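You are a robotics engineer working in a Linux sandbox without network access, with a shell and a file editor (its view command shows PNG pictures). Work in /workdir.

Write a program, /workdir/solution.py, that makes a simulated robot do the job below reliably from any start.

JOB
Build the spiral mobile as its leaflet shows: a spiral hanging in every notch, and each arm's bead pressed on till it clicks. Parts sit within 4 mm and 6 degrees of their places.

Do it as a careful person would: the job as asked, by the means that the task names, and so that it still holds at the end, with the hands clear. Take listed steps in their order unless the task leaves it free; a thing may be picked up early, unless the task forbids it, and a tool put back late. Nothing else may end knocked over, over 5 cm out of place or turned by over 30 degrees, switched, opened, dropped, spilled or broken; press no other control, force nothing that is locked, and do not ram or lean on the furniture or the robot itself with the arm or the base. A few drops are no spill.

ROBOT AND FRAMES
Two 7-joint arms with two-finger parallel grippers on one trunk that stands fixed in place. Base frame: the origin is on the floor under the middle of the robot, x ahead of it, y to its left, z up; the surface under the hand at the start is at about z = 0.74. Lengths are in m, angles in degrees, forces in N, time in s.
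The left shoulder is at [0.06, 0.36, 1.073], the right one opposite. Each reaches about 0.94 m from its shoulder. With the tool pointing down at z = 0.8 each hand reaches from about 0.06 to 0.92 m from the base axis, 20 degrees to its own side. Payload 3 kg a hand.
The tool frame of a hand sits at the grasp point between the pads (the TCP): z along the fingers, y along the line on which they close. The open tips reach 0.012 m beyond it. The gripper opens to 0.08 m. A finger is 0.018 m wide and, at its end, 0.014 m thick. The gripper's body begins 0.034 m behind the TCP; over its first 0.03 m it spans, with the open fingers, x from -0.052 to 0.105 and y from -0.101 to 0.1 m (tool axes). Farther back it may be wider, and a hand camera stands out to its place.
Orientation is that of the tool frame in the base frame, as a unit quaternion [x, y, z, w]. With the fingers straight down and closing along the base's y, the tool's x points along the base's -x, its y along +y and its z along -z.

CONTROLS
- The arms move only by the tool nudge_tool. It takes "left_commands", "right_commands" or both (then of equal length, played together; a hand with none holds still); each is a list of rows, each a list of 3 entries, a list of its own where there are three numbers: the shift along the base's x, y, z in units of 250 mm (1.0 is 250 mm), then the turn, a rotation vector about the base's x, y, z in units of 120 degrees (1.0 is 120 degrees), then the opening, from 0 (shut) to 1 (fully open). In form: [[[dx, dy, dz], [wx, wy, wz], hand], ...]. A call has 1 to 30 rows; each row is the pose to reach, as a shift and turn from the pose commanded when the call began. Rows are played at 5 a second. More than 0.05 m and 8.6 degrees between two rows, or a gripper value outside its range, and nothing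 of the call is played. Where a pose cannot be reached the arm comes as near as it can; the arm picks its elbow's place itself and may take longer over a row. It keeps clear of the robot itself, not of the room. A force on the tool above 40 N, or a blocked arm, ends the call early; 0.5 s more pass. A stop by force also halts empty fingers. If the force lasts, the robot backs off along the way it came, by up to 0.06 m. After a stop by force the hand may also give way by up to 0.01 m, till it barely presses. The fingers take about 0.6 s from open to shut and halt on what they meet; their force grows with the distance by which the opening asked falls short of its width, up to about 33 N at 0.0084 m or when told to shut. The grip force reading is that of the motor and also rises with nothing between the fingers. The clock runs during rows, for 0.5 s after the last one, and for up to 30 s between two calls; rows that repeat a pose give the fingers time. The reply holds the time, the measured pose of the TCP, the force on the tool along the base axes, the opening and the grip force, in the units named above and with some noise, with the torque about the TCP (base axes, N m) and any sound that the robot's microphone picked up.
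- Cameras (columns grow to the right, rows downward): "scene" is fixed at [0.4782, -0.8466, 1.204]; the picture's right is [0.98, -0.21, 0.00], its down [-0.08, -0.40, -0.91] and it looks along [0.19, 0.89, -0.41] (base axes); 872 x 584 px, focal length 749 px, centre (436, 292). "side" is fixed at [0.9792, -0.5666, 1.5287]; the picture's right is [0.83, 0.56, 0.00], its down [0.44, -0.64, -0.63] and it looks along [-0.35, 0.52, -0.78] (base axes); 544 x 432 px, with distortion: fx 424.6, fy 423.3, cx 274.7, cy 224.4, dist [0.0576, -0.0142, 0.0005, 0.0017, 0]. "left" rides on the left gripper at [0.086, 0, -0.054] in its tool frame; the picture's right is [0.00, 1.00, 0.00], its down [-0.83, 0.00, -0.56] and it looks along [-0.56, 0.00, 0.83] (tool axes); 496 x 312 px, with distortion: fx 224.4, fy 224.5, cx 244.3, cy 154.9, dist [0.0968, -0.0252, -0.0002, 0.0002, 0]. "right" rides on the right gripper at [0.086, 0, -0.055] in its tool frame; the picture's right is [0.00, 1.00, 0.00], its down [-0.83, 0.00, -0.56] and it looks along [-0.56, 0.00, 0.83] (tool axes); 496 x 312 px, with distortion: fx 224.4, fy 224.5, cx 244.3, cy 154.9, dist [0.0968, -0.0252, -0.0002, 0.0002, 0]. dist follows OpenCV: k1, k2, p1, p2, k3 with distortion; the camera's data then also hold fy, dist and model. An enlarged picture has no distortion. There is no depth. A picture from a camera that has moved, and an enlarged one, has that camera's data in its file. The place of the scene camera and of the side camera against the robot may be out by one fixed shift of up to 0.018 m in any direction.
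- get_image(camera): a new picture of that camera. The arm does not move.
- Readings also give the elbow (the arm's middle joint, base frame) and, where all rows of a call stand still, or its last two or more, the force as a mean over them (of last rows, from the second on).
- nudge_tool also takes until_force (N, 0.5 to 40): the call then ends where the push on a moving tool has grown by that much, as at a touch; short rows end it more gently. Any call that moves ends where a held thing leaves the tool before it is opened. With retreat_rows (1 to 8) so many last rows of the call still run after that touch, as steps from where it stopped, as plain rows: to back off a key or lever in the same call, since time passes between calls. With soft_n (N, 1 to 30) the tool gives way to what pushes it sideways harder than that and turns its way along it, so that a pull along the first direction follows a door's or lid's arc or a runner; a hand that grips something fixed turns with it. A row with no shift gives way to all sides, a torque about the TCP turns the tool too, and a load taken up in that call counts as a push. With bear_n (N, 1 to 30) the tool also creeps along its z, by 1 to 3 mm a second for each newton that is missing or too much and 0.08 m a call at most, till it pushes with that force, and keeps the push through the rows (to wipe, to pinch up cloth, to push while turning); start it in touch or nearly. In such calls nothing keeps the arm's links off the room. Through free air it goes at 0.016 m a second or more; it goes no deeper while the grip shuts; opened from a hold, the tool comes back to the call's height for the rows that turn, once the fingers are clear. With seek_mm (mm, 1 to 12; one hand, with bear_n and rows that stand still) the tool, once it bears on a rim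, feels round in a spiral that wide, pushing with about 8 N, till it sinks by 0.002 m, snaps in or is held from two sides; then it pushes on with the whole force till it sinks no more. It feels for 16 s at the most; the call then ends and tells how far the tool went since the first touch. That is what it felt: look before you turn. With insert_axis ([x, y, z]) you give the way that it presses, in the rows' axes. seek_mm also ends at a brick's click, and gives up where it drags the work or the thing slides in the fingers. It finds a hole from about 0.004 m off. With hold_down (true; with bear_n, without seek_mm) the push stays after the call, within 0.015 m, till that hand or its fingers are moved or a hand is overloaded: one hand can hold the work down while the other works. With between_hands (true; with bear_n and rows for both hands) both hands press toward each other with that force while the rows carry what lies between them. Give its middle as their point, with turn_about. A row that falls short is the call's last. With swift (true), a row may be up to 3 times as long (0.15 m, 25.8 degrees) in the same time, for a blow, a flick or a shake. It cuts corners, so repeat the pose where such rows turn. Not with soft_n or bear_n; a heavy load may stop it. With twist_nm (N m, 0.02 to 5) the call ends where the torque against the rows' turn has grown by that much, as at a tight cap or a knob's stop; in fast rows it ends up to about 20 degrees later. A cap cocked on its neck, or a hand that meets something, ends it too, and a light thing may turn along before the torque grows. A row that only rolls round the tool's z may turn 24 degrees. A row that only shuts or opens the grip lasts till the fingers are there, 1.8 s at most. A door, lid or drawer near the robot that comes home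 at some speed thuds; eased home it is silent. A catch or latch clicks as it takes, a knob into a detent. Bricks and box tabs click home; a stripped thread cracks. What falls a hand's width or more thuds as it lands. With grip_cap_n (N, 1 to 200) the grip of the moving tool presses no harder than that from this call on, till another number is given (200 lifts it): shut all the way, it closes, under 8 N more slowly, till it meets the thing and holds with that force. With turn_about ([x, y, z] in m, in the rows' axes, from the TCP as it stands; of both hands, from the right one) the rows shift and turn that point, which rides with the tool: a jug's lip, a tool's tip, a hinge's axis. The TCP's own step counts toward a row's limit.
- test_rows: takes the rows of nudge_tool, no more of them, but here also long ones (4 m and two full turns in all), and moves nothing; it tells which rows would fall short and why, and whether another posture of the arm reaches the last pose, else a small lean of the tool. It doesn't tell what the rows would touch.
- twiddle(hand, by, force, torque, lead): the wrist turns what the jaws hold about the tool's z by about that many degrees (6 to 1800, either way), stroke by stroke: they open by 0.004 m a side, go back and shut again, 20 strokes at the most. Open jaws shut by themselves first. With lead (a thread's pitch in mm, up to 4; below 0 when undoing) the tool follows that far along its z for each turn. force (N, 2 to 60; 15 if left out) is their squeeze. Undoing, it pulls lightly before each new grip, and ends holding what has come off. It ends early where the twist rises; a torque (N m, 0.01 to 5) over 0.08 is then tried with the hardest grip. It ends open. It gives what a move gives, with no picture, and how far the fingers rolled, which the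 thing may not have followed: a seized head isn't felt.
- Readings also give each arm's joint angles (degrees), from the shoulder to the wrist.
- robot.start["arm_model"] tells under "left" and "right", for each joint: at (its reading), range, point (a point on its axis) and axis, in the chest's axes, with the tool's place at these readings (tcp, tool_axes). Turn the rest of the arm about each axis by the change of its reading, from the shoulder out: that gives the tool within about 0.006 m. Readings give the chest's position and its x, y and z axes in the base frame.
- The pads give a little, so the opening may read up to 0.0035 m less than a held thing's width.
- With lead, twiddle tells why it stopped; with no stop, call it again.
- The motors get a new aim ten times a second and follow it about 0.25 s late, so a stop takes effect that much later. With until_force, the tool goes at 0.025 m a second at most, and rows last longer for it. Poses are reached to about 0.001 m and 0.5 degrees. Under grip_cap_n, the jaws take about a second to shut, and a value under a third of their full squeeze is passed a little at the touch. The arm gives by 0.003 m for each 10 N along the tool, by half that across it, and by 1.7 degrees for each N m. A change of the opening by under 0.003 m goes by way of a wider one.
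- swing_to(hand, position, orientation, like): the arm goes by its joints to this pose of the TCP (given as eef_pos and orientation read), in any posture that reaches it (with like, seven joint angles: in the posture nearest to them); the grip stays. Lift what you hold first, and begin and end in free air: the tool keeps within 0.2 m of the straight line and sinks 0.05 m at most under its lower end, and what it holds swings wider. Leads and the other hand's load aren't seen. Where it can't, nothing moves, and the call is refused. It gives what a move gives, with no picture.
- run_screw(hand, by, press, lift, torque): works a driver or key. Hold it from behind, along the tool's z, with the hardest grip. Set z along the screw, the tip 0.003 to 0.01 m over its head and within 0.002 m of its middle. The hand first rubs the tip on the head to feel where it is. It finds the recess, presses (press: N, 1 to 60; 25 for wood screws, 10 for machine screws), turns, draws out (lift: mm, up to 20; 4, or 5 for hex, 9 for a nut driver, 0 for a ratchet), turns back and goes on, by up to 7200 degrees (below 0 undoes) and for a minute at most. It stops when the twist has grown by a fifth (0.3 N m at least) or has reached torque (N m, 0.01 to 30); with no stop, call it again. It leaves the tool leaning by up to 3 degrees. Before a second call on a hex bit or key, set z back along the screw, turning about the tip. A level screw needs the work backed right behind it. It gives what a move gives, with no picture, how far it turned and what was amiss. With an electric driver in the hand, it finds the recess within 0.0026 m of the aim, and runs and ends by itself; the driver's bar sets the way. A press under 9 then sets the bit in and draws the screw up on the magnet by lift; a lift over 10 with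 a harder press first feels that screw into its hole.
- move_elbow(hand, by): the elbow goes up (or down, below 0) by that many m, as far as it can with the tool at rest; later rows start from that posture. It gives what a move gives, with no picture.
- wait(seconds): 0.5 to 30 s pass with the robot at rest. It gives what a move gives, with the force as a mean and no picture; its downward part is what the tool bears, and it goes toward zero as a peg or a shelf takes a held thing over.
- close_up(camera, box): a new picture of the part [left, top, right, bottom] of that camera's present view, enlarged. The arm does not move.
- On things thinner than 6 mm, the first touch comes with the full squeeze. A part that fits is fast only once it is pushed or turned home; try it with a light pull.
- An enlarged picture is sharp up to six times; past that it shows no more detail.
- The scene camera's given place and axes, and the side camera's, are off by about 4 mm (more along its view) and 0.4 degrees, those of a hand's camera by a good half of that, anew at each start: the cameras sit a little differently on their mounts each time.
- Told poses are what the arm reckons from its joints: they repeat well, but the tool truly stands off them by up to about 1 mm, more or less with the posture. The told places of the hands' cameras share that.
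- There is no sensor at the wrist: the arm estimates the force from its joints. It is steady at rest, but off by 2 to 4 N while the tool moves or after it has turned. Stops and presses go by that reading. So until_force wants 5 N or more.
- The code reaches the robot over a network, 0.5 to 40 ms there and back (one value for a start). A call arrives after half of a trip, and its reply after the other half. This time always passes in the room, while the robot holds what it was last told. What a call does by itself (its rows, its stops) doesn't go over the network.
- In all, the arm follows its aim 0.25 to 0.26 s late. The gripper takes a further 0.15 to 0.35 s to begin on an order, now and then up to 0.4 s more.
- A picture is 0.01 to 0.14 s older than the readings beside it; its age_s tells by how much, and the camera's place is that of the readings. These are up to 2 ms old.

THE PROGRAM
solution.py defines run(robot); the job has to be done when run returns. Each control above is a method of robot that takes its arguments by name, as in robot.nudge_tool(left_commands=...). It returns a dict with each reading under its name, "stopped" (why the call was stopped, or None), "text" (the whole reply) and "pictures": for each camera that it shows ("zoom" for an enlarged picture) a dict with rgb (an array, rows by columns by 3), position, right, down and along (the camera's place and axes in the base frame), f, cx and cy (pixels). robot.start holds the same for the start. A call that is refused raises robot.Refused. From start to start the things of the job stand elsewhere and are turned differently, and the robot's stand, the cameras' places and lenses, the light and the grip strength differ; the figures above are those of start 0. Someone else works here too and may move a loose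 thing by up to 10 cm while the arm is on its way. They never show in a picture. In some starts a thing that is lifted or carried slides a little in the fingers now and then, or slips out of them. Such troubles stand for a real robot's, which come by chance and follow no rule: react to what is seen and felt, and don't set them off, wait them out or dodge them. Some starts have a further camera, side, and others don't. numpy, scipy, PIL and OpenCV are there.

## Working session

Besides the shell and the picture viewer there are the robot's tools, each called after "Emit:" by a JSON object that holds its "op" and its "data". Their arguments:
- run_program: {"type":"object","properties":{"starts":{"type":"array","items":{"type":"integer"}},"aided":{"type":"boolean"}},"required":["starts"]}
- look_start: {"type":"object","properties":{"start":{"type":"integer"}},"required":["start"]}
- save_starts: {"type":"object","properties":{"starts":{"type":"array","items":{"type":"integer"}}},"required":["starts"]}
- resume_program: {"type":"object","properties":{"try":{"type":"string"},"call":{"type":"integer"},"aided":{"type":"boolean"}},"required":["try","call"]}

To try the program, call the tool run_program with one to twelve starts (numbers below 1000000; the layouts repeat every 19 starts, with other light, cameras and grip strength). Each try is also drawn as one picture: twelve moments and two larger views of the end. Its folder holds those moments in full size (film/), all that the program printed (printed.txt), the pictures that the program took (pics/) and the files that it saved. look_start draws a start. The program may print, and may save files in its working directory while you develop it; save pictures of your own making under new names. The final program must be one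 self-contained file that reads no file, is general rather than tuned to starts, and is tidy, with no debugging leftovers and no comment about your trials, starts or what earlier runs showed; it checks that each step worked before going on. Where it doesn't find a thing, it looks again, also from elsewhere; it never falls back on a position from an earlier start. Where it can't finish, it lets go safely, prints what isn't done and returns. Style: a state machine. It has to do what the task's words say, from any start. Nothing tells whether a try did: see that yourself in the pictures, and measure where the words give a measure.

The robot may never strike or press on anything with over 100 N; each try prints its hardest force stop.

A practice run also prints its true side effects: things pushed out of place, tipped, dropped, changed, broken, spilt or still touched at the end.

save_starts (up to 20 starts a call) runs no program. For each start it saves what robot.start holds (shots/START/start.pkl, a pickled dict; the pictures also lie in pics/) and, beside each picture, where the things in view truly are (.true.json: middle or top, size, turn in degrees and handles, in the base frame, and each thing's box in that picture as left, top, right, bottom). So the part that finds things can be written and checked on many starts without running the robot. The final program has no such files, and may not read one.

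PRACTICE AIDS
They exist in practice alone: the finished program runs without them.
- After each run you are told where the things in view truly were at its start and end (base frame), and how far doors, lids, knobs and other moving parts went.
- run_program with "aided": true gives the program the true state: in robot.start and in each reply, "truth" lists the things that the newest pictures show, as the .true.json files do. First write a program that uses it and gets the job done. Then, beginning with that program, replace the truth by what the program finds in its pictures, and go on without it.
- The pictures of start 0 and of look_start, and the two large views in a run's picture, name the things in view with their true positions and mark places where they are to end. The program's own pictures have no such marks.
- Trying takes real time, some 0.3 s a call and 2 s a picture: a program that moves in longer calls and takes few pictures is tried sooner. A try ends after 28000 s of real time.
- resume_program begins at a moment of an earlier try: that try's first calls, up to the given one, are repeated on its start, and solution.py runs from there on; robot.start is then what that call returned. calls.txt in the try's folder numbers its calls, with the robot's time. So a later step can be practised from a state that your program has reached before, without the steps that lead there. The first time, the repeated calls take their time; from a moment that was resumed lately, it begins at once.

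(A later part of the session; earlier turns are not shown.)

```bash
cd /workdir; cat src/h_work.py
```

```text
# ---------------------------------------------------------------- skills that the steps share

# Where a hand looks over the table from: x, y to its own side, z, and the tool's lean.
REST = (0.46, 0.47, 1.10, 0, -10)
OUTLOOKS = [(0.50, 0.33, 1.10, 0, -10), (0.68, 0.30, 1.06, 0, -5), (0.66, 0.04, 1.07, 0, 0), (0.50, 0.04, 1.09, 0, -10),
            (0.48, 0.20, 1.04, 0, -25), (0.74, 0.22, 1.04, 0, -12), (0.62, 0.46, 1.04, 0, -15), (0.72, 0.42, 1.03, 0, 0),
            (0.66, 0.14, 1.08, -70, -5), (0.56, -0.06, 1.08, 0, -15), (0.44, 0.42, 1.06, 0, -25)]
# How far (m, degrees) a part may be off where it was seen: lying, in its own axes; held, in the tool's axes.
LYING_PLAY = {"post": ((0, 0.002, 0.002), (1.5, 0, 0)), "hub": ((0.002, 0.002, 0), (0, 0, 3)),
              "arm": ((0.002, 0.0015, 0), (0, 0, 1)), "spiral": ((0.002, 0.002, 0.0005), (6, 3, 0)),
              "bead": ((0.002, 0.002, 0), 0)}
HELD_PLAY = {"post": ((0.005, 0.0007, 0.005), (1, 4, 1)), "hub": ((0.003, 0.0007, 0.003), (1, 4, 1)),
             "arm": ((0.003, 0.0005, 0.0015), (0, 4, 1.5)), "spiral": ((0.003, 0.001, 0.002), (10, 5, 3)),
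             "bead": ((0.0004, 0.0005, 0.002), 0)}
SLID_PLAY = ((0.007, 0.0007, 0.007), (4, 10, 4)), ((0.0007, 0.0007, 0.006), 0)
SQUEEZE = {"spiral": (20,), "bead": (6, 200)}
HUB_GRIP = 0.026


def extent(thing):
    """Points that span the outline by which a part is measured."""
    return thing.pose(thing.outline(np.array([0.3, 0.4, 0.5]))[:, :3])


def anyhow(held):
    return True


def as_held(thing, tool):
    """A lying part in the frame of the tool that takes it: a post foot first, a bead turned like the tool."""
    pose = thing.pose
    if thing.kind == "bead":
        pose = flat(pose.p, tool.yaw)
    if thing.kind == "post" and pose.R[:, 2] @ tool.R[:, 2] > 0:
        pose = pose * Pose(R=turn(X * 180))
    pose = tool.inverse() * pose
    return thing.at(pose.shifted(-Y * pose.p[1]))


def sits_firmly(held):
    """Whether a held part still has its bulk between the pads."""
    body = body_of([held])
    return held.kind in ("hub", "spiral") or np.min(np.linalg.norm(body[:, :3] - Z * 0.003, axis=1)) < 0.0075


class Workshop:
    def __init__(self, robot):
        link = Link(robot)
        self.left, self.right = self.hands = [Hand(link, name) for name in HANDS]
        self.world, self.place, self.blocked, self.at_hub = World(), None, [], False

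    @property
    def mobile(self):
        return self.world.mobile

    @property
    def site(self):
        """Where the mobile stands, or is to stand."""
        return self.mobile.foot.p if self.mobile.post else self.place

    def other(self, hand):
        return self.left if hand is self.right else self.right

    def travel(self, hand, goal, posture=None):
        if hand is self.right:
            self.release_hub()
        posture = hand.chain.posture(goal) if posture is None else posture
        if posture is None:
            raise Trouble(f"the {hand.name} hand doesn't reach there")
        hand.travel(goal, posture, np.vstack([self.world.obstacles(), self.other(hand).body()]), self.world.hazard)

    def visit(self, hand, outlook):
        x, y, z, azimuth, tilt = outlook
        goal = Pose([x, y * SIDE[hand.name], z], lean(azimuth * SIDE[hand.name], tilt))
        if norm(goal.p - hand.pose.p) > 0.01:
            self.travel(hand, goal)

    def park(self, hand):
        """Takes a hand out of the other's way. One that holds something stays over the table if it can."""
        if hand.held and self.mobile.post:
            places = corners(np.arange(0.46, 0.72, 0.04), SIDE[hand.name] * np.arange(0.1, 0.46, 0.04), (TABLE + 0.2,))
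            places = places[self.world.floor.inland(places) > 0.06]
            for place in [hand.pose.p, *sorted(places, key=lambda place: norm(place - hand.pose.p))]:
                goal = Pose(place, hand.pose.R)
                q = hand.chain.solve(goal, hand.read("joint angles"))
                if q is None or np.min((hand.chain.body(q, OPEN)[:, 1] - self.site[1]) * SIDE[hand.name]) < 0.2:
                    continue
                if norm(place - hand.pose.p) < 0.001:
                    return
                if hand.clearance(q, self.world.obstacles()) > 0.02:
                    return self.travel(hand, goal, q)
        self.visit(hand, REST)
        hand.resting = hand.body()

    @contextmanager
    def leaving(self, hand, way_out, opening=None):
        """However the work in a tight place ends, the hand backs out, with its fingers open if they are empty."""
        try:
            yield
        finally:
            if opening and not hand.held:
                hand.grip(opening)
            hand.go(way_out, pace=0.012)

    def look(self, hand, points=None, margin=0.006):
        """A view that knows what the other hand and a held part cover."""
        view = hand.look(points, margin)
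        view.screens = np.vstack([self.other(hand).body(), body_of([hand.load] if hand.held else []) + [0, 0, 0, 0.001]])
        return view

    def observe(self, hand, mapping=False):
        return self.world.take_in(self.look(hand), mapping)

    def find(self, name):
        """The loose parts of that name, looked for from one outlook after the other if none is known."""
        for outlook in OUTLOOKS:
            for hand in self.hands:
                if self.world.named(name):
                    return self.world.named(name)
                self.park(self.other(hand))
                self.visit(hand, outlook)
                self.observe(hand)
        raise Trouble(f"no {name} is to be seen")

    def grasp_for(self, hand, thing, for_use, accept=anyhow, mobile=None):
        obstacles = np.vstack([self.world.obstacles(thing, mobile), self.other(hand).resting + [0, 0, 0, FREE]])

        def fresh(tool):
            return all(norm(tool.p - old.p) > 0.004 or norm(turn_of(tool.R @ old.R.T)) > 4 for old in self.blocked)
        return best_grasp(hand.chain, thing, for_use, obstacles, lambda tool: fresh(tool) and accept(as_held(thing, tool)))

    def close_in(self, hand, thing, for_use, accept):
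        """Hovers over a part, following it if it has been moved. Gives the part as measured there, and its grasp."""
        for _ in range(4):
            grasp = self.grasp_for(hand, thing, for_use, accept)
            if grasp is None:
                raise Trouble(f"the {thing.name} can't be taken as it lies")
            self.travel(hand, grasp.tool.shifted(Z * HOVER), grasp.posture)
            seen = [other for other in self.observe(hand) if other.name == thing.name]
            nearest = min(seen, key=lambda other: norm(other.middle - thing.middle), default=None)
            moved = nearest is None or norm(nearest.middle - thing.middle) > 0.015
            guess = thing if moved else nearest
            pose, support = guess.fitted(*LYING_PLAY[thing.kind], [self.look(hand, extent(guess))])
            self.world.forget(guess)
            if support > (0.45 if not moved else 0.8 if nearest else 0.6):
                thing = guess.at(pose)
                self.world.things.append(thing)
                tool, _ = min(grasps(thing, for_use), key=lambda way: norm(way[0].p - grasp.tool.p) * 1000
                              + norm(turn_of(way[0].R @ grasp.tool.R.T)))
                final = check_grasp(hand.chain, tool, (grasp.opening,), self.world.obstacles(thing), 0.0005, hand.read("joint angles"))
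                if final and norm(turn_of(tool.R @ grasp.tool.R.T)) < 15:
                    return thing, final
            elif moved and nearest:
                thing = min(self.world.named(thing.name), key=lambda other: norm(other.middle - nearest.middle))
            else:
                break
        raise Trouble(f"the {thing.name} isn't where it was seen")

    def take(self, hand, thing, for_use, accept=anyhow):
        self.park(self.other(hand))
        hand.grip(OPEN)
        thing, grasp = self.close_in(hand, thing, for_use, accept)
        hand.grip(grasp.opening)
        hand.go(grasp.tool.shifted(Z * 0.06))
        with self.leaving(hand, grasp.tool.shifted(Z * 0.05), grasp.opening):
            if hand.go(grasp.tool, touch=10) and hand.pose.p[2] > grasp.tool.p[2] + 0.003:
                self.blocked = self.blocked[-1:] + [grasp.tool]
                raise Trouble(f"the fingers met something above the {thing.name}")
            held = as_held(thing, hand.pose)
            for force in SQUEEZE.get(thing.kind, (200,)):
                hand.grip(0, force)
            least, most = GRIPPED[thing.kind]
            if not least < hand.read("opening") < most:
                raise Trouble(f"the fingers missed the {thing.name}")
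            self.world.forget(thing)
            hand.held, hand.taken_from = held, thing.at(hand.pose * held.pose)

    def inspect(self, hand):
        """Measures how the held part sits in the fingers; one that has slid too far is put back, to be taken anew."""
        load = hand.load
        view = hand.look(extent(load), 0.012)
        pose, support = load.fitted(*HELD_PLAY[load.kind], [view], hand.pose)
        if support < 0.7:
            slid, slid_support = load.fitted(*SLID_PLAY[load.kind == "bead"], [view], hand.pose)
            if slid_support > support + 0.1:
                pose, support = slid, slid_support
        if support > 0.45:
            hand.held = load.at(hand.pose.inverse() * pose)
        if support <= 0.45 or not sits_firmly(hand.held):
            self.put_back(hand)
            raise Trouble(f"the {load.name} didn't sit right in the fingers")

    def user_of(self, thing):
        return self.left if thing.kind in ("spiral", "bead") else self.right

    def usable(self, thing, accept=anyhow):
        """Whether the hand that builds a part in will be able to take it where it lies, when its turn comes."""
        hand = self.user_of(thing)
        if norm((thing.middle - hand.chain.shoulder)[:2]) > 0.8:
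            return False
        grasp = self.grasp_for(hand, thing, True, accept, self.mobile.when_due(thing.kind, self.site, 0))
        return bool(grasp) and grasp.gap > 0.006

    def movable(self, thing, accept=anyhow):
        """Whether the mobile will let any hand at a part, when its turn comes."""
        for yaw, hand in product((0, 45), self.hands):
            obstacles = self.world.standing(self.mobile.when_due(thing.kind, self.site, yaw))
            grasp = best_grasp(hand.chain, thing, False, obstacles)
            if grasp and grasp.gap > 0.006:
                return True
        return False

    def way_to_lay(self, hand, held, lying, suits, accept=anyhow, first=()):
        """The nearest free spot to where a part lay that suits and where the hand can lay it, with the hand's grasp."""
        others = np.vstack([self.world.obstacles(lying), self.other(hand).resting + [0, 0, 0, FREE]])
        tried = []
        for spot in [*first, *self.world.spots(lying, self.site)]:
            if any(norm(spot.pose.p - old.pose.p) + norm(spot.middle - old.middle) < 0.05 + len(tried) / 2000 for old in tried):
                continue
            tried.append(spot)
            for spin in (0, 45, -45, 90, -90, 135, -135, 180) if held.kind == "bead" else (0,):
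                tool = spot.pose * flat((0, 0, 0), spin) * held.pose.inverse()
                tool.p[2] = max(tool.p[2], lowest(tool.R))
                grasp = check_grasp(hand.chain, tool, (GRIPPED[held.kind][1] + 0.014,), others,
                                    0.002 if spot in first else 0.006)
                if grasp:
                    if suits(spot, accept):
                        return spot, grasp
                    break
        return None

    def lay_down(self, hand, way):
        if way is None:
            raise Trouble(f"there is no room to lay the {hand.held.name} down")
        spot, grasp = way
        self.park(self.other(hand))
        self.travel(hand, grasp.tool.shifted(Z * HOVER), grasp.posture)
        with self.leaving(hand, grasp.tool.shifted(Z * HOVER)):
            if hand.go(grasp.tool, touch=7) and hand.pose.p[2] > grasp.tool.p[2] + 0.012:
                raise Trouble(f"something lies where the {spot.name} was to go")
            hand.grip(grasp.opening)
            self.world.things.append(spot)

    def put_back(self, hand):
        self.lay_down(hand, self.way_to_lay(hand, hand.held, hand.taken_from, self.movable, first=[hand.taken_from]))

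    def best_take(self, hands, things, for_use, accept, yaws):
        """The hand and the part with most room, at the first of the hub's yaws (None: as it is) that leaves enough."""
        best, best_gap = None, -1
        for yaw, hand, thing in product(yaws, hands, things):
            yaw = None if yaw is None or abs(wrap(yaw - self.mobile.hub.yaw)) < 8 else yaw
            grasp = self.grasp_for(hand, thing, for_use, accept, None if yaw is None else self.mobile.turned(yaw))
            if grasp and grasp.gap > best_gap + 0.002:
                best, best_gap = (hand, thing, yaw, grasp), grasp.gap
            if best_gap > 0.005:
                break
        return best

    def relay(self, thing, accept=anyhow):
        """Lays a part to where it can be built in from, or else merely out of the mobile's way."""
        yaws = [None] + ([self.mobile.hub.yaw + aside for aside in (45, -22, 22)] if self.mobile.arms else [])
        hands = sorted(self.hands, key=lambda hand: norm(thing.middle - hand.chain.shoulder))
        for suits, hand in product((self.usable, self.movable), hands):
            way = not hand.held and self.best_take([hand], [thing], False, anyhow, yaws)
            if way and (suits == self.usable or not self.mobile.post):
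                _, _, yaw, grasp = way
                held = as_held(thing, grasp.tool)
                if self.way_to_lay(hand, held, thing.at(grasp.tool * held.pose), suits, accept):
                    if yaw is not None:
                        self.turn_to(yaw)
                    self.take(hand, thing, False)
                    way = self.way_to_lay(hand, hand.held, hand.taken_from, suits, accept)
                    return self.lay_down(hand, way) if way else self.put_back(hand)
        raise Trouble(f"the {thing.name} can't be moved")

    def fetch(self, hand, name, yaws=(), accept=anyhow):
        """Has the hand hold a part of that name, with the hub at the first of these yaws that leaves room to take it."""
        if hand.held and hand.held.name != name:
            self.put_back(hand)
        for attempt in range(3):
            if hand.held:
                return
            things = sorted(self.find(name), key=lambda thing: norm(thing.middle - self.mobile.foot.p) + (thing.merit < 0.4))
            way = self.best_take([hand], things, True, accept, [*yaws[:1], None, *yaws[1:]])
            if way is None:
                self.relay(things[attempt % len(things)], accept)
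                continue
            _, thing, yaw, _ = way
            if yaw is not None:
                self.turn_to(yaw)
            self.take(hand, thing, True, accept)
        if not hand.held:
            raise Trouble(f"the {name} can't be taken")

    def fit_hub(self, views, shift, angle):
        mobile = self.mobile
        empty = [k for k in range(4) if k not in mobile.arms]
        hidden = body_of([part for part in mobile.parts() if part.kind in ("arm", "spiral", "bead")])
        hub, support = fit_pose(lambda eye: hub_outline(eye, empty), mobile.hub, shift, angle, views, hidden)
        return hub if support > 0.5 else None

    def view_hub(self, hand):
        """Measures the hub from where the hand is, and looks for it if it has been moved."""
        mobile = self.mobile
        for _ in range(2):
            hub = self.fit_hub([self.look(hand, mobile.hub(SIGNS * HUB / 2), 0.016)], (0.005, 0.005, 0.0004), (2, 2, 4))
            if hub:
                if norm((hub.p - mobile.foot.p)[:2]) > 0.012:
                    mobile.foot = flat([*hub.p[:2], mobile.foot.p[2]])
                return mobile.settle(hub)
            for hub in find_hubs(Classes(self.look(hand)), mobile.seat_of_hub().p[2]):
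                if norm(hub.pose.p - mobile.hub.p) < 0.15:
                    mobile.foot = flat([*hub.pose.p[:2], mobile.foot.p[2]])
                    mobile.settle(flat(hub.pose.p, mobile.hub.yaw + wrap(hub.pose.yaw - mobile.hub.yaw, 90)))
        raise Trouble("the hub isn't where it was seen")

    def grip_hub(self, spin=0.0, quarters=range(4)):
        """The right hand grips the hub from above, so that it can then turn by spin, and stands the post upright."""
        hand, mobile = self.right, self.mobile
        self.park(self.left)
        hand.grip(OPEN)

        def grip_pose(quarter, further=0.0):
            return Pose(mobile.hub(Z * HUB_GRIP), lean(mobile.hub.yaw + 90 * quarter + further))

        ways = []
        for quarter in quarters:
            path = [grip_pose(quarter, further) for further in np.linspace(0, spin * 1.1, 4)]
            q = hand.chain.posture(path[0].shifted(Z * 0.08), *path)
            if q is not None:
                ways.append((abs(q[6] - spin / 2 + 45), quarter, q))
        if not ways:
            raise Trouble("the hub is out of reach")
        _, quarter, q = min(ways, key=lambda way: way[0])
        self.travel(hand, grip_pose(quarter).shifted(Z * 0.08), q)
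        self.view_hub(hand)
        hand.grip(0.07)
        hand.go(grip_pose(quarter).shifted(Z * 0.025))
        self.at_hub = True
        touched = hand.go(grip_pose(quarter), touch=8)
        if not touched:
            hand.grip(0)
        if touched or not GRIPPED["hub"][0] < hand.read("opening") < GRIPPED["hub"][1]:
            self.release_hub()
            raise Trouble("the fingers missed the hub")
        if norm((mobile.foot.p - hand.pose.p)[:2]) > 0.001:
            hand.step((mobile.foot.p - hand.pose.p) * [1, 1, 0], pace=0.002)
        mobile.settle(mobile.turned(mobile.hub.yaw).hub)

    def release_hub(self):
        if self.at_hub:
            self.right.grip(0.068)
            self.right.step(Z * 0.08, pace=0.012)
            self.at_hub = False
            self.right.grip(OPEN)

    def turn_to(self, yaw, tolerance=8.0):
        """Turns the whole mobile till the hub has this yaw, leaving the play of the post in its middle."""
        hand, mobile = self.right, self.mobile
        for _ in range(4):
            wanted = wrap(yaw - mobile.hub.yaw)
            if abs(wanted) < tolerance:
                return
            self.grip_hub(wanted if abs(wanted) < 110 else wanted / 2)
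            start, spin = hand.pose.yaw, wrap(yaw - mobile.hub.yaw) if abs(wanted) < 110 else wanted / 2
            try:
                hand.step(np.zeros(3), Z * (spin + 6 * np.sign(spin)))
                hand.step(np.zeros(3), Z * wrap(start + spin - hand.pose.yaw))
            finally:
                mobile.settle(mobile.turned(mobile.hub.yaw + wrap(hand.pose.yaw - start)).hub)
                self.release_hub()
            self.view_hub(hand)
        raise Trouble("the mobile doesn't turn")
```

```bash
cd /workdir; cat src/i_steps.py
```

```text
# ---------------------------------------------------------------- the leaflet's steps

class State(Enum):
    SURVEY = "finding the parts"
    CLEAR = "making room for the mobile"
    POST = "the post in the foot"
    HUB = "the hub on the post"
    ARMS = "the arms in the hub"
    INNER = "the inner spirals"
    OUTER = "the outer spirals"
    BEADS = "the beads"
    FINISH = "standing the mobile upright"
    DONE = "done"


# The arms in the order in which they come round in each step, so that the purple one ends in front.
ROUNDS = {State.ARMS: (0, 3, 2, 1), State.INNER: (0, 3, 2, 1), State.OUTER: (1, 0, 3, 2), State.BEADS: (2, 1, 0, 3)}
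MISSES = np.array([[0, 0], [0, 1], [0, -1], [1, 0], [-1, 0], [0, 2], [0, -2]])


def station_yaws(k):
    """The hub's yaw with arm k pointing at the robot, and after it others that leave more room at the sides."""
    return [180 - 90 * k + aside for aside in (0, -45, 45, -25, 25, -65, 65)]


class Builder(Workshop):
    def __init__(self, robot):
        super().__init__(robot)
        self.upright, self.misses = False, Counter()

    def open_work(self):
        """For each state, what is left of it."""
        mobile = self.mobile
        if self.place is None:
            return {State.SURVEY: [None]}
        done = {State.ARMS: mobile.arms, State.BEADS: mobile.beads,
                State.INNER: {k for k, notch in mobile.spirals if notch == "inner"},
                State.OUTER: {k for k, notch in mobile.spirals if notch == "outer"}}
        work = {State.CLEAR: [] if mobile.post or self.right.held else self.in_the_way(),
                State.POST: [None] * (mobile.post is None), State.HUB: [None] * (mobile.hub is None),
                **{state: [k for k in order if k not in done[state]] for state, order in ROUNDS.items()},
                State.FINISH: [None] * (not self.upright)}
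        return {state: left for state, left in work.items() if left}

    def in_the_way(self):
        return [thing for thing in self.world.things if thing.kind != "post"
                and (in_the_way(thing, self.mobile.foot.p, self.place) or not self.movable(thing))]

    def survey(self, _):
        world, uncalibrated = self.world, list(self.hands)
        for hand in self.hands:
            self.visit(hand, OUTLOOKS[0])
            hand.white = hand.white * table_colour(hand.look()) / 128
        for outlooks in (OUTLOOKS[:4], OUTLOOKS[4:7], OUTLOOKS[7:]):
            for hand in self.hands:
                self.park(self.other(hand))
                for outlook in outlooks:
                    self.visit(hand, outlook)
                    if hand in uncalibrated and hand.calibrate():
                        uncalibrated.remove(hand)
                    self.observe(hand, mapping=True)
            if world.foot() and world.leaflet and all(len(world.named(name)) >= count for name, count in PARTS.items()):
                break
        self.park(self.right)
        if world.foot() is None:
            raise Trouble("the foot is not to be seen")
        self.plan()

    def plan(self):
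        world = self.world
        world.mobile = Mobile(world.foot())
        world.floor.finish(world.things, world.mobile.foot, world.leaflet)
        self.place = choose_place(self.right.chain, world.floor, world.things, world.mobile.foot, world.leaflet)

    def clear(self, thing):
        self.relay(thing)

    def look_down_on(self, point, far):
        """Brings the right hand's camera over a point, as straight above it as the arm can."""
        hand = self.right
        self.park(self.left)
        bearing = azimuth_of(point - hand.chain.shoulder)
        for aside, tilt in product((0, -20, 20), (34, 22, 10)):
            R = lean(bearing + aside, tilt, True)
            goal = Pose(point - R @ hand.camera(Z * far), R)
            q = hand.chain.posture(goal)
            if q is not None and hand.clearance(q, self.world.obstacles()) > 0.02:
                return self.travel(hand, goal, q)
        raise Trouble("the right hand can't look down there")

    def view_socket(self):
        hand, mobile = self.right, self.mobile
        hand.grip(OPEN)
        for _ in range(3):
            self.look_down_on(mobile.foot.p, 0.19)
            view = self.look(hand, mobile.foot.p, 0.025)
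            foot, support = fit_pose(socket_outline, mobile.foot, (0.002, 0.002, 0), (0, 0, 6), [view])
            if support > 0.8:
                mobile.foot = foot
                return
            for foot in find_feet(Classes(self.look(hand))):
                mobile.foot = foot.pose
        raise Trouble("the foot isn't where it was seen")

    def view_post(self):
        """Finds the standing post, and with it the foot."""
        hand, mobile = self.right, self.mobile
        hand.grip(OPEN)
        for aside in ((-0.08, 0, 0), (0, -0.08, 0), (0, 0.08, 0)):
            self.look_down_on(mobile.foot.p + aside, 0.36)
            near = [post for post in find_standing_posts(Classes(self.look(hand))) if norm(post.pose.p - mobile.post.p) < 0.15]
            if near:
                return mobile.stand(max(near, key=lambda post: post.merit).pose)
        mobile.post = None
        raise Trouble("the post doesn't stand in the foot")

    def way_in(self, post):
        """The best way round to seat the held post and then draw the foot to its place by a low grip."""
        chain, mobile, world, ways = self.right.chain, self.mobile, self.world, []
        obstacles = np.vstack([body_of([thing for thing in world.things + [world.leaflet] if thing and thing.kind != "post"]), TRUNK])
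        drawn = np.linspace(np.zeros(3), self.place - mobile.foot.p, 6)
        for quarter in range(4):
            seat = mobile.seat_of_post() * flat((0, 0, 0), 90 * quarter)
            tool = seat * post.pose.inverse()
            for height in TABLE + np.arange(0.08, 0.13, 0.005):
                path = [tool] + [Pose([*tool.p[:2], height] + shift, tool.R) for shift in drawn]
                path.append(path[-1].shifted(-tool.R[:, 2] * 0.06))
                if min(hand_gap(pose, 0.045, obstacles) for pose in path) > 0.008:
                    q = chain.posture(tool.shifted(Z * 0.06), *path)
                    if q is not None and links_gap(chain.links(q)[1], obstacles) > 0.05:
                        ways.append((min(chain.margin(q), 25) - 1000 * max(height, TABLE + 0.095), seat, q, height))
                    break
        return max(ways, key=lambda way: way[0])[1:] if ways else None

    def lower_home(self, hand, tool, depth, slack):
        """Lowers the held part by its joint's depth to this pose of the tool, feeling for the way in if it must."""
        hand.go(tool.shifted(Z * (depth + 0.004 + slack)))
        hand.step(-Z * (depth + 0.008 + 2 * slack), pace=0.003, touch=8)
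        if hand.pose.p[2] > tool.p[2] + 0.003:
            hand.seek(-Z, 12, 4)
        if abs(hand.pose.p[2] - tool.p[2]) > slack:
            raise Trouble(f"the {hand.held.name} doesn't go home")

    def set_post(self, _):
        hand, mobile = self.right, self.mobile
        if not hand.held:
            self.view_socket()
        self.fetch(hand, "post", accept=self.way_in)
        way = self.way_in(hand.held)
        if way is None:
            raise Trouble("the hand can't bring the post to the socket")
        seat, q, height = way
        self.travel(hand, (seat * hand.held.pose.inverse()).shifted(Z * 0.06), q)
        self.inspect(hand)
        try:
            self.lower_home(hand, seat * hand.held.pose.inverse(), SOCKET_DEPTH, 0.01)
        except Trouble:
            hand.step(Z * 0.05, pace=0.01)
            raise
        hand.grip(0.035)
        mobile.post = mobile.seat_of_post()
        try:
            self.draw_foot(hand, height)
        finally:
            hand.grip(0.045)
            hand.step(-hand.pose.R[:, 2] * 0.06, pace=0.012)

    def draw_foot(self, hand, height):
        """Grips the seated post low down, so that the foot doesn't tip, and draws it to the mobile's place."""
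        mobile = self.mobile
        way = self.place - mobile.foot.p
        if norm(way) > 0.005:
            hand.go(Pose([*hand.pose.p[:2], height], hand.pose.R), touch=8)
            hand.grip(0)
            start = hand.pose.p
            hand.step(way + unit(way) * 0.005, pace=0.005)
            hand.step(-unit(way) * 0.005, pace=0.002)
            mobile.stand(mobile.post.shifted((hand.pose.p - start) * [1, 1, 0]))

    def set_hub(self, _):
        hand, mobile = self.right, self.mobile
        if not hand.held:
            self.view_post()
        self.fetch(hand, "hub")
        ways = []
        for quarter in range(4):
            tool = mobile.seat_of_hub() * flat((0, 0, 0), 90 * quarter) * hand.held.pose.inverse()
            q = hand.chain.posture(tool.shifted(Z * 0.06), tool.shifted(Z * 0.05 - heading(tool.yaw) * 0.05), tool)
            if q is not None:
                ways.append((abs(q[6]), tool, q))
        if not ways:
            raise Trouble("the hand can't bring the hub to the post")
        _, tool, q = min(ways, key=lambda way: way[0])
        self.travel(hand, tool.shifted(Z * 0.06), q)
        self.inspect(hand)
        views = []
        for side in (1, -1):
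            hand.go(tool.shifted(Z * 0.05 - heading(tool.yaw) * 0.045 + heading(tool.yaw + 90) * side * 0.03))
            views.append(self.look(hand, mobile.post(SIGNS * POST / 2), 0.015))
        post, support = fit_pose(standing_post_outline, mobile.post, (0.004, 0.004, 0.0006), (2, 2, 5), views, None, mobile.foot)
        if support < 0.5:
            raise Trouble("the post isn't where it was seen")
        mobile.stand(post)
        seat = flat(mobile.seat_of_hub().p, hand.load.pose.yaw + wrap(post.yaw - hand.load.pose.yaw, 90))
        tool = seat * hand.held.pose.inverse()
        with self.leaving(hand, tool.shifted(Z * 0.08)):
            self.lower_home(hand, tool, HUB_DEPTH, 0.004)
            hand.grip(0.072)
            mobile.hub = flat(seat.p, wrap(seat.yaw + 90, 90) - 90 - 90 * ROUNDS[State.ARMS][0])

    def watch_hub(self):
        """Brings the left hand's camera to where it sees the hub from the front, and gives the hub's pose from there."""
        hand, hub = self.left, self.mobile.hub
        R = lean(azimuth_of(hub.p - hand.chain.shoulder), 20)
        goal = Pose(hub.p - R @ hand.camera(Z * 0.36), R)
        if norm(goal.p - hand.pose.p) > 0.04:
            self.travel(hand, goal)
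        seen = self.fit_hub([self.look(hand, hub(SIGNS * HUB / 2), 0.02)], (0.006, 0.006, 0.0003), (2, 2, 2))
        if seen is None:
            raise Trouble("the hub can't be watched")
        return seen

    def fit_arm(self, k):
        hand, mobile = self.right, self.mobile
        self.fetch(hand, "arm", [facing - 90 * k for facing in (-90, -120, -60, -150, 180)])
        tool = mobile.seat_of_arm(k) * hand.held.pose.inverse()
        inward = heading(mobile.arm(k).yaw)
        above = tool.shifted(Z * 0.07 - inward * 0.02)
        q = hand.chain.posture(above, tool.shifted(-inward * 0.03), tool.shifted(inward * 0.01))
        self.travel(hand, above, q)
        self.inspect(hand)
        views = []
        for side in (1, -1):
            hand.go(above.shifted(np.cross(Z, inward) * side * 0.045))
            views.append(self.look(hand, mobile.hub(SIGNS * HUB / 2), 0.012))
        hub = self.fit_hub(views, (0.004, 0.004, 0.001), (2, 2, 3))
        if hub is None:
            raise Trouble("the hub isn't where it was seen")
        mobile.settle(hub)
        self.insert_arm(k)
        hand.grip(0.024)
        mobile.arms.add(k)
        mobile.settle(hub)
        hand.step(Z * 0.07, pace=0.012)
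        self.seat_arm(k)

    def insert_arm(self, k):
        """The post gives way too easily for a miss to be felt, so the left hand's camera watches the hub."""
        hand = self.right
        seat = self.mobile.seat_of_arm(k) * self.correction("arm")
        home, inward = seat * hand.held.pose.inverse(), seat.R[:, 0]

        def at(depth):
            return home.shifted(inward * (depth - BORE_DEPTH))

        def pushed():
            return (self.watch_hub().p - unpushed.p) @ inward

        hand.go(at(-0.009).shifted(Z * 0.01))
        hand.go(at(-0.004))
        unpushed = self.watch_hub()
        try:
            hand.go(at(0.006), pace=0.002, touch=10)
            if pushed() > 0.003:
                hand.wiggle(inward, 0.0018)
            if pushed() > 0.004 or hand.go(at(BORE_DEPTH + 0.001), pace=0.002, touch=10) or pushed() > 0.009:
                self.misses["arm"] += 1
                raise Trouble("the arm doesn't go into the hub")
        except Trouble:
            hand.go(at(-0.025), pace=0.003)
            raise

    def correction(self, kind):
        """The shift across its way in with which a part is tried; one that has worked is kept."""
        return Pose(np.r_[0, MISSES[self.misses[kind] % len(MISSES)] * 0.001])

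    def seat_arm(self, k):
        """Looks whether arm k is right in; if not, pushes it home by its pin, with the side of a finger."""
        hand, mobile = self.right, self.mobile
        stand = hand.pose.shifted(heading(mobile.arm(k).yaw + 90) * 0.04)
        for _ in range(4):
            hand.go(stand)
            self.view_hub(hand)
            arm = self.view_arm(hand, k, [stand])[0]
            inward = heading(arm.yaw)
            short = (mobile.arm(k).p - arm.p) @ inward
            if short < 0.002:
                return
            touching = Pose(arm.p - stand.R @ [-0.009, hand.aim / 2 + 0.007, 0.002], stand.R)
            above = touching.shifted(Z * 0.05 - inward * 0.008)
            hand.go(above)
            with self.leaving(hand, above):
                hand.go(touching.shifted(-inward * 0.008))
                hand.go(touching.shifted(inward * (short + 0.002)), pace=0.002, touch=8)
                hand.go(touching.shifted(-inward * 0.005), pace=0.003)

    def view_arm(self, hand, k, stands):
        """Measures arm k from these poses of the hand. Gives its pose, and the views."""
        mobile, views = self.mobile, []
        for stand in stands:
            hand.go(stand)
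            views.append(self.look(hand, mobile.arm(k)(corners((0, 0.093), (0,), (0, -0.018))), 0.014))
        parts = [part for part in mobile.parts() if part.kind in ("spiral", "bead")]
        outline = lambda eye: arm_outline(eye, ARM_LEN - BORE_DEPTH - 0.003)
        guess = mobile.arm(k)
        arm, support = fit_pose(outline, guess, (0.005, 0.004, 0.002), (0, 3, 4), views, body_of(parts), guess * Pose(X * 0.1))
        if support < 0.45:
            raise Trouble("an arm isn't where it should be")
        return arm, views

    def stands(self, k):
        """The left hand's pose before the tip of arm k, and those to the left and right that it looks from."""
        arm = self.mobile.arm(k)
        R, inward = lean(arm.yaw, 90, True), heading(arm.yaw)
        return [Pose(arm.p - inward * back + np.cross(Z, inward) * side - Z * 0.01, R)
                for back, side in ((0.065, 0), (0.045, 0.06), (0.045, -0.06))]

    def come_to_arm(self, k):
        """Brings the left hand, level, before arm k; measures what it holds, and the arm."""
        hand = self.left
        front, *sides = self.stands(k)
        self.travel(hand, front, hand.chain.posture(front, *sides, front.shifted(front.R[:, 2] * 0.14 - Z * 0.045)))
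        self.inspect(hand)
        return self.view_arm(hand, k, sides)[0]

    def ring_on(self, arm, views, notch):
        """The pose of the spiral that hangs near this notch, and how far its ring is off it; None if there is none."""
        guess = hanging(arm, NOTCH[notch])
        ring, support = fit_pose(ring_outline, guess, (0.001, 0.001, 0.005), (10, 4, 2), views,
                                 carried(arm, BODIES["arm"]), guess * Pose(X * RING_R))
        return (ring, arm.inverse()(ring(X * RING_R))[0] - NOTCH[notch]) if support > 0.4 else None

    def hang(self, k, notch, name):
        hand, mobile = self.left, self.mobile
        self.fetch(hand, name, station_yaws(k))
        self.turn_to(station_yaws(k)[0])
        self.park(self.right)
        arm = self.come_to_arm(k)
        level = Pose(R=lean(arm.yaw, 90, True))
        upright = Pose(R=hanging(arm, 0).R @ hand.held.pose.R.T)
        R = level.toward(upright, min(1, 15 / (norm(turn_of(upright.R @ level.R.T)) + 1e-6))).R

        def ring_at(along, drop=0.0):
            return Pose(arm(X * along) - Z * drop - R @ hand.held.pose.p, R)

        hand.go(ring_at(-0.035))
        hand.go(ring_at(-0.012))
        with self.leaving(hand, ring_at(-0.05, 0.004), 0.046):
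            if hand.go(ring_at(NOTCH[notch]), pace=0.008, touch=8):
                raise Trouble(f"the ring of the {name} caught on the arm")
            hand.go(ring_at(NOTCH[notch], 0.008), pace=0.002)
            hand.grip(0.046)
            mobile.spirals.add((k, notch))
        arm, views = self.view_arm(hand, k, self.stands(k)[1:])
        found = self.ring_on(arm, views, notch)
        hand.go(self.stands(k)[0])
        if found is None:
            mobile.spirals.remove((k, notch))
            raise Trouble(f"the {name} doesn't hang on its arm")

    def hang_inner(self, k):
        self.hang(k, "inner", "orange spiral")

    def hang_outer(self, k):
        self.hang(k, "outer", f"{COLOURS[k]} spiral")

    def press_bead(self, k):
        hand, mobile = self.left, self.mobile
        self.fetch(hand, f"{COLOURS[k]} bead", station_yaws(k))
        self.turn_to(station_yaws(k)[0])
        self.grip_hub(quarters=[k])
        try:
            arm = self.come_to_arm(k)
            home = bead_seat(arm.shifted(Z * 0.0005) * self.correction("bead")) * hand.held.pose.inverse()
            inward = arm.R[:, 0]
            hand.go(home.shifted(-inward * 0.03))
            hand.go(home.shifted(-inward * (PIN_LEN + 0.003)))
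            with self.leaving(hand, home.shifted(-inward * 0.06), 0.04):
                if self.click_on(home, inward):
                    hand.grip(0.04)
                    mobile.beads.add(k)
        finally:
            self.release_hub()
        if hand.held:
            self.misses["bead"] += 1
            self.put_back(hand)
            raise Trouble(f"the {COLOURS[k]} bead didn't click")

    def click_on(self, home, inward):
        """Presses the held bead on its pin. Tells whether it clicked; if not, it is left free of the pin."""
        hand = self.left
        clicks, bead = hand.link.clicks, hand.held
        for overtravel in (0.009, 0.009, 0.012, 0.015, 0.018):
            hand.press(home.p + inward * overtravel)
            if hand.link.clicks > clicks:
                return True
            if (home.p - hand.pose.p) @ inward > 0.004:
                hand.step(inward * 0.003, pace=0.001)
                hand.wiggle(inward, 0.0012)
            else:
                # The pin is in, but askew: a new grip lets the bead come straight.
                hand.grip(0.026)
                hand.grip(0)
                hand.held = bead
        return hand.link.clicks > clicks

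    def finish(self, _):
        self.turn_to(station_yaws(ROUNDS[State.BEADS][-1])[0])
        self.upright = True

    def let_go(self):
        """Lays down whatever is held, and brings both hands to rest."""
        for hand in sorted(self.hands, key=lambda hand: norm(hand.pose.p - self.place) if self.place is not None else 0):
            for _ in range(3):
                try:
                    if hand.held:
                        self.put_back(hand)
                    self.park(hand)
                    break
                except Trouble as trouble:
                    print(f"While letting go: {trouble}.")

    def run(self):
        steps = {State.SURVEY: self.survey, State.CLEAR: self.clear, State.POST: self.set_post, State.HUB: self.set_hub,
                 State.ARMS: self.fit_arm, State.INNER: self.hang_inner, State.OUTER: self.hang_outer,
                 State.BEADS: self.press_bead, State.FINISH: self.finish}
        failures = 0
        while failures < 9:
            state, left = next(iter(self.open_work().items()), (State.DONE, None))
            if state is State.DONE:
                break
            try:
                steps[state](left[0])
                failures = 0
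            except Trouble as trouble:
                print(f"Trouble with {state.value}: {trouble}.")
                failures += 1
                if failures % 3 == 0:
                    self.let_go()
        self.let_go()
        undone = [state.value for state in self.open_work()]
        print("Not done: " + "; ".join(undone) + "." if undone else "The mobile is built.")


def run(robot):
    Builder(robot).run()
```

```bash
cd /workdir; cat dev/tail.py dev/lib.py dev/dev.sh dev/mk.sh dev/sum.sh dev/ed.py dev/exp_drop.py; ls runs/026_start22 runs/031_start13 | head -80; nproc
```

```text
# ======================= dev logging (not part of the final program)
import time as _time, traceback as _tb, sys as _sys, os as _os, pickle as _pk
np.set_printoptions(precision=4, suppress=True, linewidth=220)
_D = dict(n=0, pic=0, truth=[], t0=_time.time(), link=None)
def log(*a):
    with open('log.txt', 'a') as f: _print(*a, file=f)
_print = print
def print(*a): _print(*a); log('!!', *a)
def _where():
    return '<'.join([f.name for f in _tb.extract_stack()[:-2] if f.name not in ('call','play','run','<module>','wrapped','__exit__','_call','_fit_pose','fit_bead','fitted','<listcomp>','<genexpr>') and 'solution' in f.filename][::-1][:4])
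_call0 = Link.call
def _call(self, control, **k):
    _D['link'] = self
    r = _call0(self, control, **k); _D['n'] += 1
    if r.get('truth'): _D['truth'] = r['truth']
    if control not in ('close_up', 'get_image'):
        h = k.get('hand') or ('left' if 'left_commands' in k else 'right')
        extra = [l for l in r['text'].split('\n') if l and not l.startswith(('left_','right_','time','chest','left joints','right joints','stops so','stopped in'))]
        log(f"[{_D['n']}] t={r['time']:.0f} {control[:5]} {h[0]} {_where()} p={r[h+'_eef_pos']} F={r[h+'_force']} o={r[h+'_opening']} q={[round(a) for a in r[h+'_joint angles']]} {(r['stopped'] or '')[:90]} {[e[:150] for e in extra] or ''}")
    return r
Link.call = _call
def _draw(view, rows):
    im = (np.clip(view.rgb / np.percentile(view.rgb, 99.5), 0, 1) ** 0.7 * 255).astype('u1')[..., ::-1].copy()
    for r, col in rows:
        for u in view.project(r[:, :3]): cv2.circle(im, tuple(int(a) for a in np.clip(u, -99, 2000) * 16), 13, col, -1, cv2.LINE_AA, 4)
    return im
_fit0 = fit_pose
def _fit_pose(outline, guess, shift, angle, views, hidden=None, pivot=None):
    pose, support = _fit0(outline, guess, shift, angle, views, hidden, pivot)
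    w = _where()
    if 'find_' not in w.split('<')[0]:
        _D['pic'] += 1; ims = []
        for v in views:
            r = placed(outline, pose, pose)(np.zeros(6), v)
            keep = (r[:, 15] > 0) & v.shows(r[:, :3]) & ~screened(r[:, :3], v.pose.p, v.screens if hidden is None else np.vstack([v.screens, hidden]))
            ims.append(_draw(v, [(r[keep], (0, 255, 0))])[:312, :496])
        im = np.hstack([cv2.copyMakeBorder(i, 0, 312 - i.shape[0], 0, 496 - i.shape[1], 0) for i in ims])
        t = f"{_D['pic']} {w.split('<')[0]} {support:.2f}"
        cv2.putText(im, t, (3, 13), 0, 0.5, (0, 0, 0), 3); cv2.putText(im, t, (3, 13), 0, 0.5, (0, 255, 255), 1)
        cv2.imwrite(f"f{_D['pic']:03d}.jpg", im, [1, 88])
        d = (pivot or guess).inverse(); a, b = d * guess, d * pose
        near = sorted(_D['truth'], key=lambda t: min(norm(np.array(t['centre']) - pose(o)) for o in ((0,0,0),(0.06,0,0),(-0.0565,0,0),(0,0,-.015))))[:1]
        tr = ''
        for t in near:
            k = t['name'].split()[-1]; mid = pose({'arm': (0.0605,0,0), 'spiral': (-0.0565,0,0), 'foot': (0,0,-.015)}.get(k, (0,0,0)))
            tr = f"| true {k} err={np.round((mid - t['centre']) * 1000, 1)} yaw={t['yaw']} tilt={t['tilt']}"
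        log(f"   fit {_D['pic']} {w} sup={support:.2f} p={pose.p} yaw={pose.yaw:.1f} d={np.round((b.p - a.p) * 1000, 1)} r={np.round(turn_of(b.R @ a.R.T), 1)} {tr}")
        if _os.environ.get('KEEP') or KEEP: _pk.dump(dict(views=[dict(rgb=v.rgb.astype('f2'), p=v.pose.p, R=v.pose.R, f=v.f, c=v.centre, covered=v.covered, screens=v.screens) for v in views], guess=(guess.p, guess.R), pose=(pose.p, pose.R), pivot=pivot and (pivot.p, pivot.R), hidden=hidden, shift=shift, angle=angle, where=w, truth=_D['truth']), open(f"k{_D['pic']:03d}.pkl", 'wb'))
    return pose, support
fit_pose = _fit_pose
_fb0 = fit_bead
def fit_bead(bead, shift, views, pivot=None):
    global _fit0
    r = _fb0(bead, shift, views, pivot); keep = _fit0; _fit0 = lambda *a: r
    try: return _fit_pose(bead.outline, bead.pose, shift, 0, views, None, pivot)
    finally: _fit0 = keep
KEEP = False
def _wrap(cls, name):
    f = getattr(cls, name)
    def wrapped(self, *a, **k):
        log(f"== {name} {[getattr(x, 'name', x) for x in a if not callable(x) and not isinstance(x, list)]} real={_time.time() - _D['t0']:.0f}")
        try: r = f(self, *a, **k)
        except Trouble as e:
            log('   trouble in', name, e); raise
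        if name == 'survey':
            log('   place', self.place, 'foot', self.mobile.foot.p, self.mobile.foot.yaw, 'leaflet', self.world.leaflet and self.world.leaflet.pose.p)
            for t in self.world.things: log('     ', t.name, t.middle, round(t.pose.yaw), round(t.merit, 2))
            for h in self.hands: log('   mount', h.mount.p * 1000, turn_of(h.mount.R), h.white)
            _pk.dump(dict(things=[(t.kind, t.pose.p, t.pose.R, t.colour, t.merit) for t in self.world.things], foot=(self.mobile.foot.p, self.mobile.foot.R), leaflet=self.world.leaflet and (self.world.leaflet.pose.p, self.world.leaflet.pose.R), bare=self.world.floor.bare, place=self.place), open('world.pkl', 'wb'))
        if name == 'ring_on':
            log('   ring off', r and round(r[1] * 1000, 1)); SIDE_VIEW and _side(self, a[0](X * 0.05), f"ring {a[2]} {r and round(r[1] * 1000, 1)}")
        if name == 'press_bead' and SIDE_VIEW: _side(self, self.mobile.arm(a[0])(X * 0.03), 'bead')
        if name in ('press_bead', 'hang_outer', 'turn_to') and self.mobile.spirals and len(self.mobile.spirals) > 6 and _D['truth']: _state(self, name)
        if name == STOP_AFTER: raise SystemExit
        return r
    setattr(cls, name, wrapped)
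STOP_AFTER = None; SIDE_VIEW = False
def _state(self, name):
    self.left.link.call('get_image', camera='scene'); T = _D['truth']
    hub = [t for t in T if 'hub' in t['name']]
    if not hub: return
    c = np.array(hub[0]['centre']); out = []
    for a in sorted([t for t in T if t['name'].endswith('arm') and t['centre'][2] > 0.9], key=lambda t: wrap(azimuth_of(t['centre'] - c) + 225) ):
        d = np.array(a['centre']) - c; u = heading(azimuth_of(d))
        rs = sorted([((np.array(t['centre']) - c) @ u, wrap(t['yaw'] - a['yaw'], 180)) for t in T if 'spiral' in t['name'] and t['centre'][2] > 0.8 and unit((t['centre'] - c) * [1, 1, 0]) @ u > 0.9])
        out.append(f"az{azimuth_of(d):.0f} r{d @ u * 1000:.0f} " + ' '.join(f'{r * 1000:.0f}/{y:+.0f}' for r, y in rs))
    log('   STATE', name, ' | '.join(out))
def _side(self, p, text):
    link = self.left.link; c = link.robot.start['pictures']['scene']; v = View(c, camera_of(c)); u = v.project(np.array(p)); w, h = v.size / 12
    im = link.call('close_up', camera='scene', box=[float(x) for x in (u[0] - w, u[1] - h, u[0] + w, u[1] + h)])['pictures']['zoom']['rgb'][..., ::-1].copy()
    cv2.putText(im, text, (3, 25), 0, 0.9, (0, 0, 255), 2); cv2.imwrite(f"side{_D['pic']:03d}.jpg", im)
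for _n in ('survey', 'clear', 'set_post', 'set_hub', 'fit_arm', 'hang_inner', 'hang_outer', 'press_bead', 'finish', 'turn_to', 'seat_arm', 'relay', 'take', 'put_back', 'ring_on', 'let_go'): _wrap(Builder, _n)
_run0 = run
def run(robot):
    try: _run0(robot)
    except SystemExit: pass
    except Exception: log(_tb.format_exc()); _print(_tb.format_exc()[-600:])
    log('end real', round(_time.time() - _D['t0']), 'calls', _D['n'], 'cpu', round(_time.process_time()))
import glob,pickle,sys,os,json
_src=''.join(open(f).read() for f in sorted(glob.glob('/workdir/src/*.py')))
open('/tmp/all_src.py','w').write(_src)
exec(compile(_src,'/tmp/all_src.py','exec'))
np.set_printoptions(precision=4,suppress=True,linewidth=200)
def draw(view,rows=None,scale=1,gamma=0.7,text=None,mask=False):
    im=np.clip(view.rgb/np.percentile(view.rgb,99.5),0,1)**gamma*255
    im=im.astype('u1')[...,::-1].copy()
    if mask:
        cs,_=cv2.findContours(view.finger_mask(),cv2.RETR_LIST,cv2.CHAIN_APPROX_NONE); cv2.drawContours(im,cs,-1,(255,255,0),1)
    im=cv2.resize(im,None,fx=scale,fy=scale,interpolation=cv2.INTER_CUBIC if scale>=1 else cv2.INTER_AREA)
    if rows is not None:
        for r,col in zip(rows if isinstance(rows,list) else [rows],((0,255,0),(0,0,255),(255,0,0),(255,0,255))):
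            if r.shape[1]>3: r=r[(r[:,15]>0)]
            r=r[view.shows(r[:,:3])]
            for u in view.project(r[:,:3]): cv2.circle(im,tuple(int(a) for a in ((u+0.5)*scale-0.5)*16),14,col,-1,cv2.LINE_AA,4)
    if text: cv2.putText(im,text,(3,13),0,0.45,(0,0,0),3); cv2.putText(im,text,(3,13),0,0.45,(0,255,255),1)
    return im
def sheet(ims,cols,path='/tmp/m.png'):
    h=max(i.shape[0] for i in ims); w=max(i.shape[1] for i in ims); out=[]
    for i in ims:
        c=np.zeros((h,w,3),'u1'); c[:i.shape[0],:i.shape[1]]=i; out.append(c)
    while len(out)%cols: out.append(np.zeros((h,w,3),'u1'))
    cv2.imwrite(path,np.vstack([np.hstack(out[i:i+cols]) for i in range(0,len(out),cols)]))

import re
def run_fits(run,pat):
    """(fit number, log line, View of the last picture before it, tool pose guess) from a run's log and pics"""
    d=f'/workdir/runs/{run}'; L=open(d+'/log.txt').read().split('\n'); mounts=[]; out=[]; last={}
    for i,l in enumerate(L):
        if l.startswith('   mount'):
            a=[np.array(x.split(),float) for x in re.findall(r'\[([^\]]*)\]',l)]; mounts.append((Pose(a[0]/1000,turn(a[1])),a[2]))
        m=re.match(r'\[(\d+)\] t=\S+ \w+ (\w) .* o=(\S+) ',l)
        if m: n=int(m[1]); last[m[2]]=float(m[3])
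        if l.startswith('   fit') and re.search(pat,l):
            if out and out[-1][3]==n: continue
            out.append((int(l.split()[1]),l,dict(last),n))
    return out,mounts
def run_view(run,n,hand,mounts,opening=None):
    k=[int(l.split()[0]) for l in open(f'/workdir/runs/{run}/calls.txt') if 'close_up' in l].index(n)
    d=sorted(glob.glob(f'/workdir/runs/{run}/pics/*_zoom.png'),key=lambda f:int(f.split('/')[-1].split('_')[0]))[k][:-4]; c=json.load(open(d+'.json')); c['rgb']=cv2.imread(d+'.png')[...,::-1]
    lens=pickle.load(open(f'/workdir/shots/{int(run.split("start")[1])%39}/start.pkl','rb'))
    cam=Pose(lens[hand+'_eef_pos'],Rotation.from_quat(lens[hand+'_orientation']).as_matrix()).inverse()*camera_of(lens['pictures'][hand])
    tool=camera_of(c)*cam.inverse(); m,w=mounts[HANDS.index(hand)]
    return View(c,camera_of(c)*m,w,tool,opening)
#!/bin/bash
# dev.sh [python line appended]
cd /workdir; cat src/*.py dev/tail.py > solution.py; for l in "$@"; do echo "$l" >> solution.py; done; python3 -m py_compile solution.py; python3 -m pyflakes solution.py 2>/dev/null | head
#!/bin/bash
cd /workdir; cat "$@" > solution.py; python3 -m py_compile solution.py
#!/bin/bash
# sum.sh RUN : short digest of each start's log
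for d in /workdir/runs/$1_start*; do echo "--- $(basename $d) $(grep 'end real' $d/log.txt) | $(grep ' place' $d/log.txt | head -1| cut -c1-70)"; grep "^!!\|Traceback\|Error" $d/log.txt | cut -c1-150 | uniq -c; echo "    rings: $(grep 'ring off' $d/log.txt | awk '{printf "%s ",$3}') relays: $(grep -c '== relay' $d/log.txt) seeks: $(grep -c ' seek<' $d/log.txt)"; done
def sub(f,a,b,n=1):
    p='/workdir/'+(f if '/' in f else 'src/'+f); s=open(p).read()
    assert a in s,(f,a[:70])
    open(p,'w').write(s.replace(a,b) if n==0 else s.replace(a,b,n))
def between(f,a,b,new):
    p='/workdir/'+(f if '/' in f else 'src/'+f); s=open(p).read(); i=s.index(a); j=s.index(b,i) if b else len(s)
    open(p,'w').write(s[:i]+new+s[j:])

def _pack(v): return dict(rgb=v.rgb.astype('f2'), p=v.pose.p, R=v.pose.R, f=v.f, c=v.centre, covered=v.covered, screens=v.screens, tool=(v.tool.p, v.tool.R))
def _run0(robot):
    b = Builder(robot); b.survey(None); w = b.world; rng = np.random.default_rng(int(b.mobile.foot.p[0] * 1e4))
    order = [t for t in w.things if t.kind in ('hub', 'post')] + [t for t in w.things if t.kind == 'arm'][:3] + [t for t in w.things if t.kind == 'bead'][:4] + [t for t in w.things if t.kind == 'spiral'][::2] + [t for t in w.things if t.kind == 'hub']
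    for i, t in enumerate(order):
        try:
            t = min(w.named(t.name), key=lambda o: norm(o.middle - t.middle), default=None)
            if t is None: continue
            hand = b.user_of(t) if t.kind != 'bead' else min(b.hands, key=lambda h: norm(t.middle - h.chain.shoulder))
            b.take(hand, t, t.kind in ('arm', 'spiral', 'post') and b.grasp_for(hand, t, True) is not None)
            h = [0.0, 0.0, 0.12][(i + int(rng.integers(3))) % 3] if t.kind != 'hub' else 0.15 * (i > 3)
            shift = Z * h + (h > 0) * unit(b.place * [1, 1, 0] - t.middle * [1, 1, 0]) * rng.uniform(0, 0.06)
            if h: hand.step(Z * h); hand.step(shift * [1, 1, 0], rng.normal(0, 8, 3))
            at = hand.load.middle; hand.aim = hand.read('opening') + 0.014; hand.held = None
            hand.play([(Z * 0.006 * k, rng.normal(0, 1, 3)) for k in range(1, 5)]); robot.wait(seconds=2)
            hand.step(Z * (0.1 - h * 0.5)); hand.grip(OPEN)
            views = []
            for side in (0.06, -0.06):
                R = lean(azimuth_of(at - hand.chain.shoulder), -8); goal = Pose(np.r_[at[:2], TABLE] - R @ hand.camera(Z * 0.3) + R[:, 1] * side, R)
                if hand.chain.posture(goal) is None: R = lean(azimuth_of(at - hand.chain.shoulder), 25, True); goal = Pose(np.r_[at[:2], TABLE] - R @ hand.camera(Z * 0.3) + R[:, 1] * side, R)
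                b.travel(hand, goal); views.append(b.look(hand, np.r_[at[:2], TABLE], 0.09))
            seen = b.observe(hand)
            _pk.dump(dict(views=[_pack(v) for v in views], truth=_D['truth'], name=t.name, at=at, h=h), open(f'drop{i:02d}.pkl', 'wb'))
            im = _draw(views[0], []); cv2.putText(im, f'{i} {t.name} h={h + .05:.2f}', (3, 15), 0, 0.6, (0, 0, 255), 2); cv2.imwrite(f'drop{i:02d}.jpg', im)
            log('DROP', i, t.name, h, at, [(s.middle, round(s.merit, 2)) for s in seen if s.name == t.name and norm((s.middle - at)[:2]) < .1])
        except Trouble as e:
            log('skip', i, t.name, e)
            if hand.held: hand.grip(OPEN)
runs/026_start22:
calls.txt
drop00.jpg
drop00.pkl
drop01.jpg
drop01.pkl
drop02.jpg
drop02.pkl
drop03.jpg
drop03.pkl
drop04.jpg
drop04.pkl
drop05.jpg
drop05.pkl
drop06.jpg
drop06.pkl
drop07.jpg
drop07.pkl
drop08.jpg
drop08.pkl
drop09.jpg
drop09.pkl
drop10.jpg
drop10.pkl
drop11.jpg
drop11.pkl
drop12.jpg
drop12.pkl
drop13.jpg
drop13.pkl
f001.jpg
f002.jpg
f003.jpg
f004.jpg
f005.jpg
f006.jpg
f007.jpg
f008.jpg
f009.jpg
f010.jpg
f011.jpg
f012.jpg
f013.jpg
f014.jpg
film
film.png
log.txt
pics
printed.txt
solution.py
world.pkl

runs/031_start13:
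calls.txt
f001.jpg
f002.jpg
f003.jpg
f004.jpg
f005.jpg
f006.jpg
f007.jpg
f008.jpg
f009.jpg
f010.jpg
f011.jpg
f012.jpg
f013.jpg
f014.jpg
f015.jpg
f016.jpg
f017.jpg
f018.jpg
f019.jpg
f020.jpg
f021.jpg
f022.jpg
f023.jpg
f024.jpg
f025.jpg
f026.jpg
2
```

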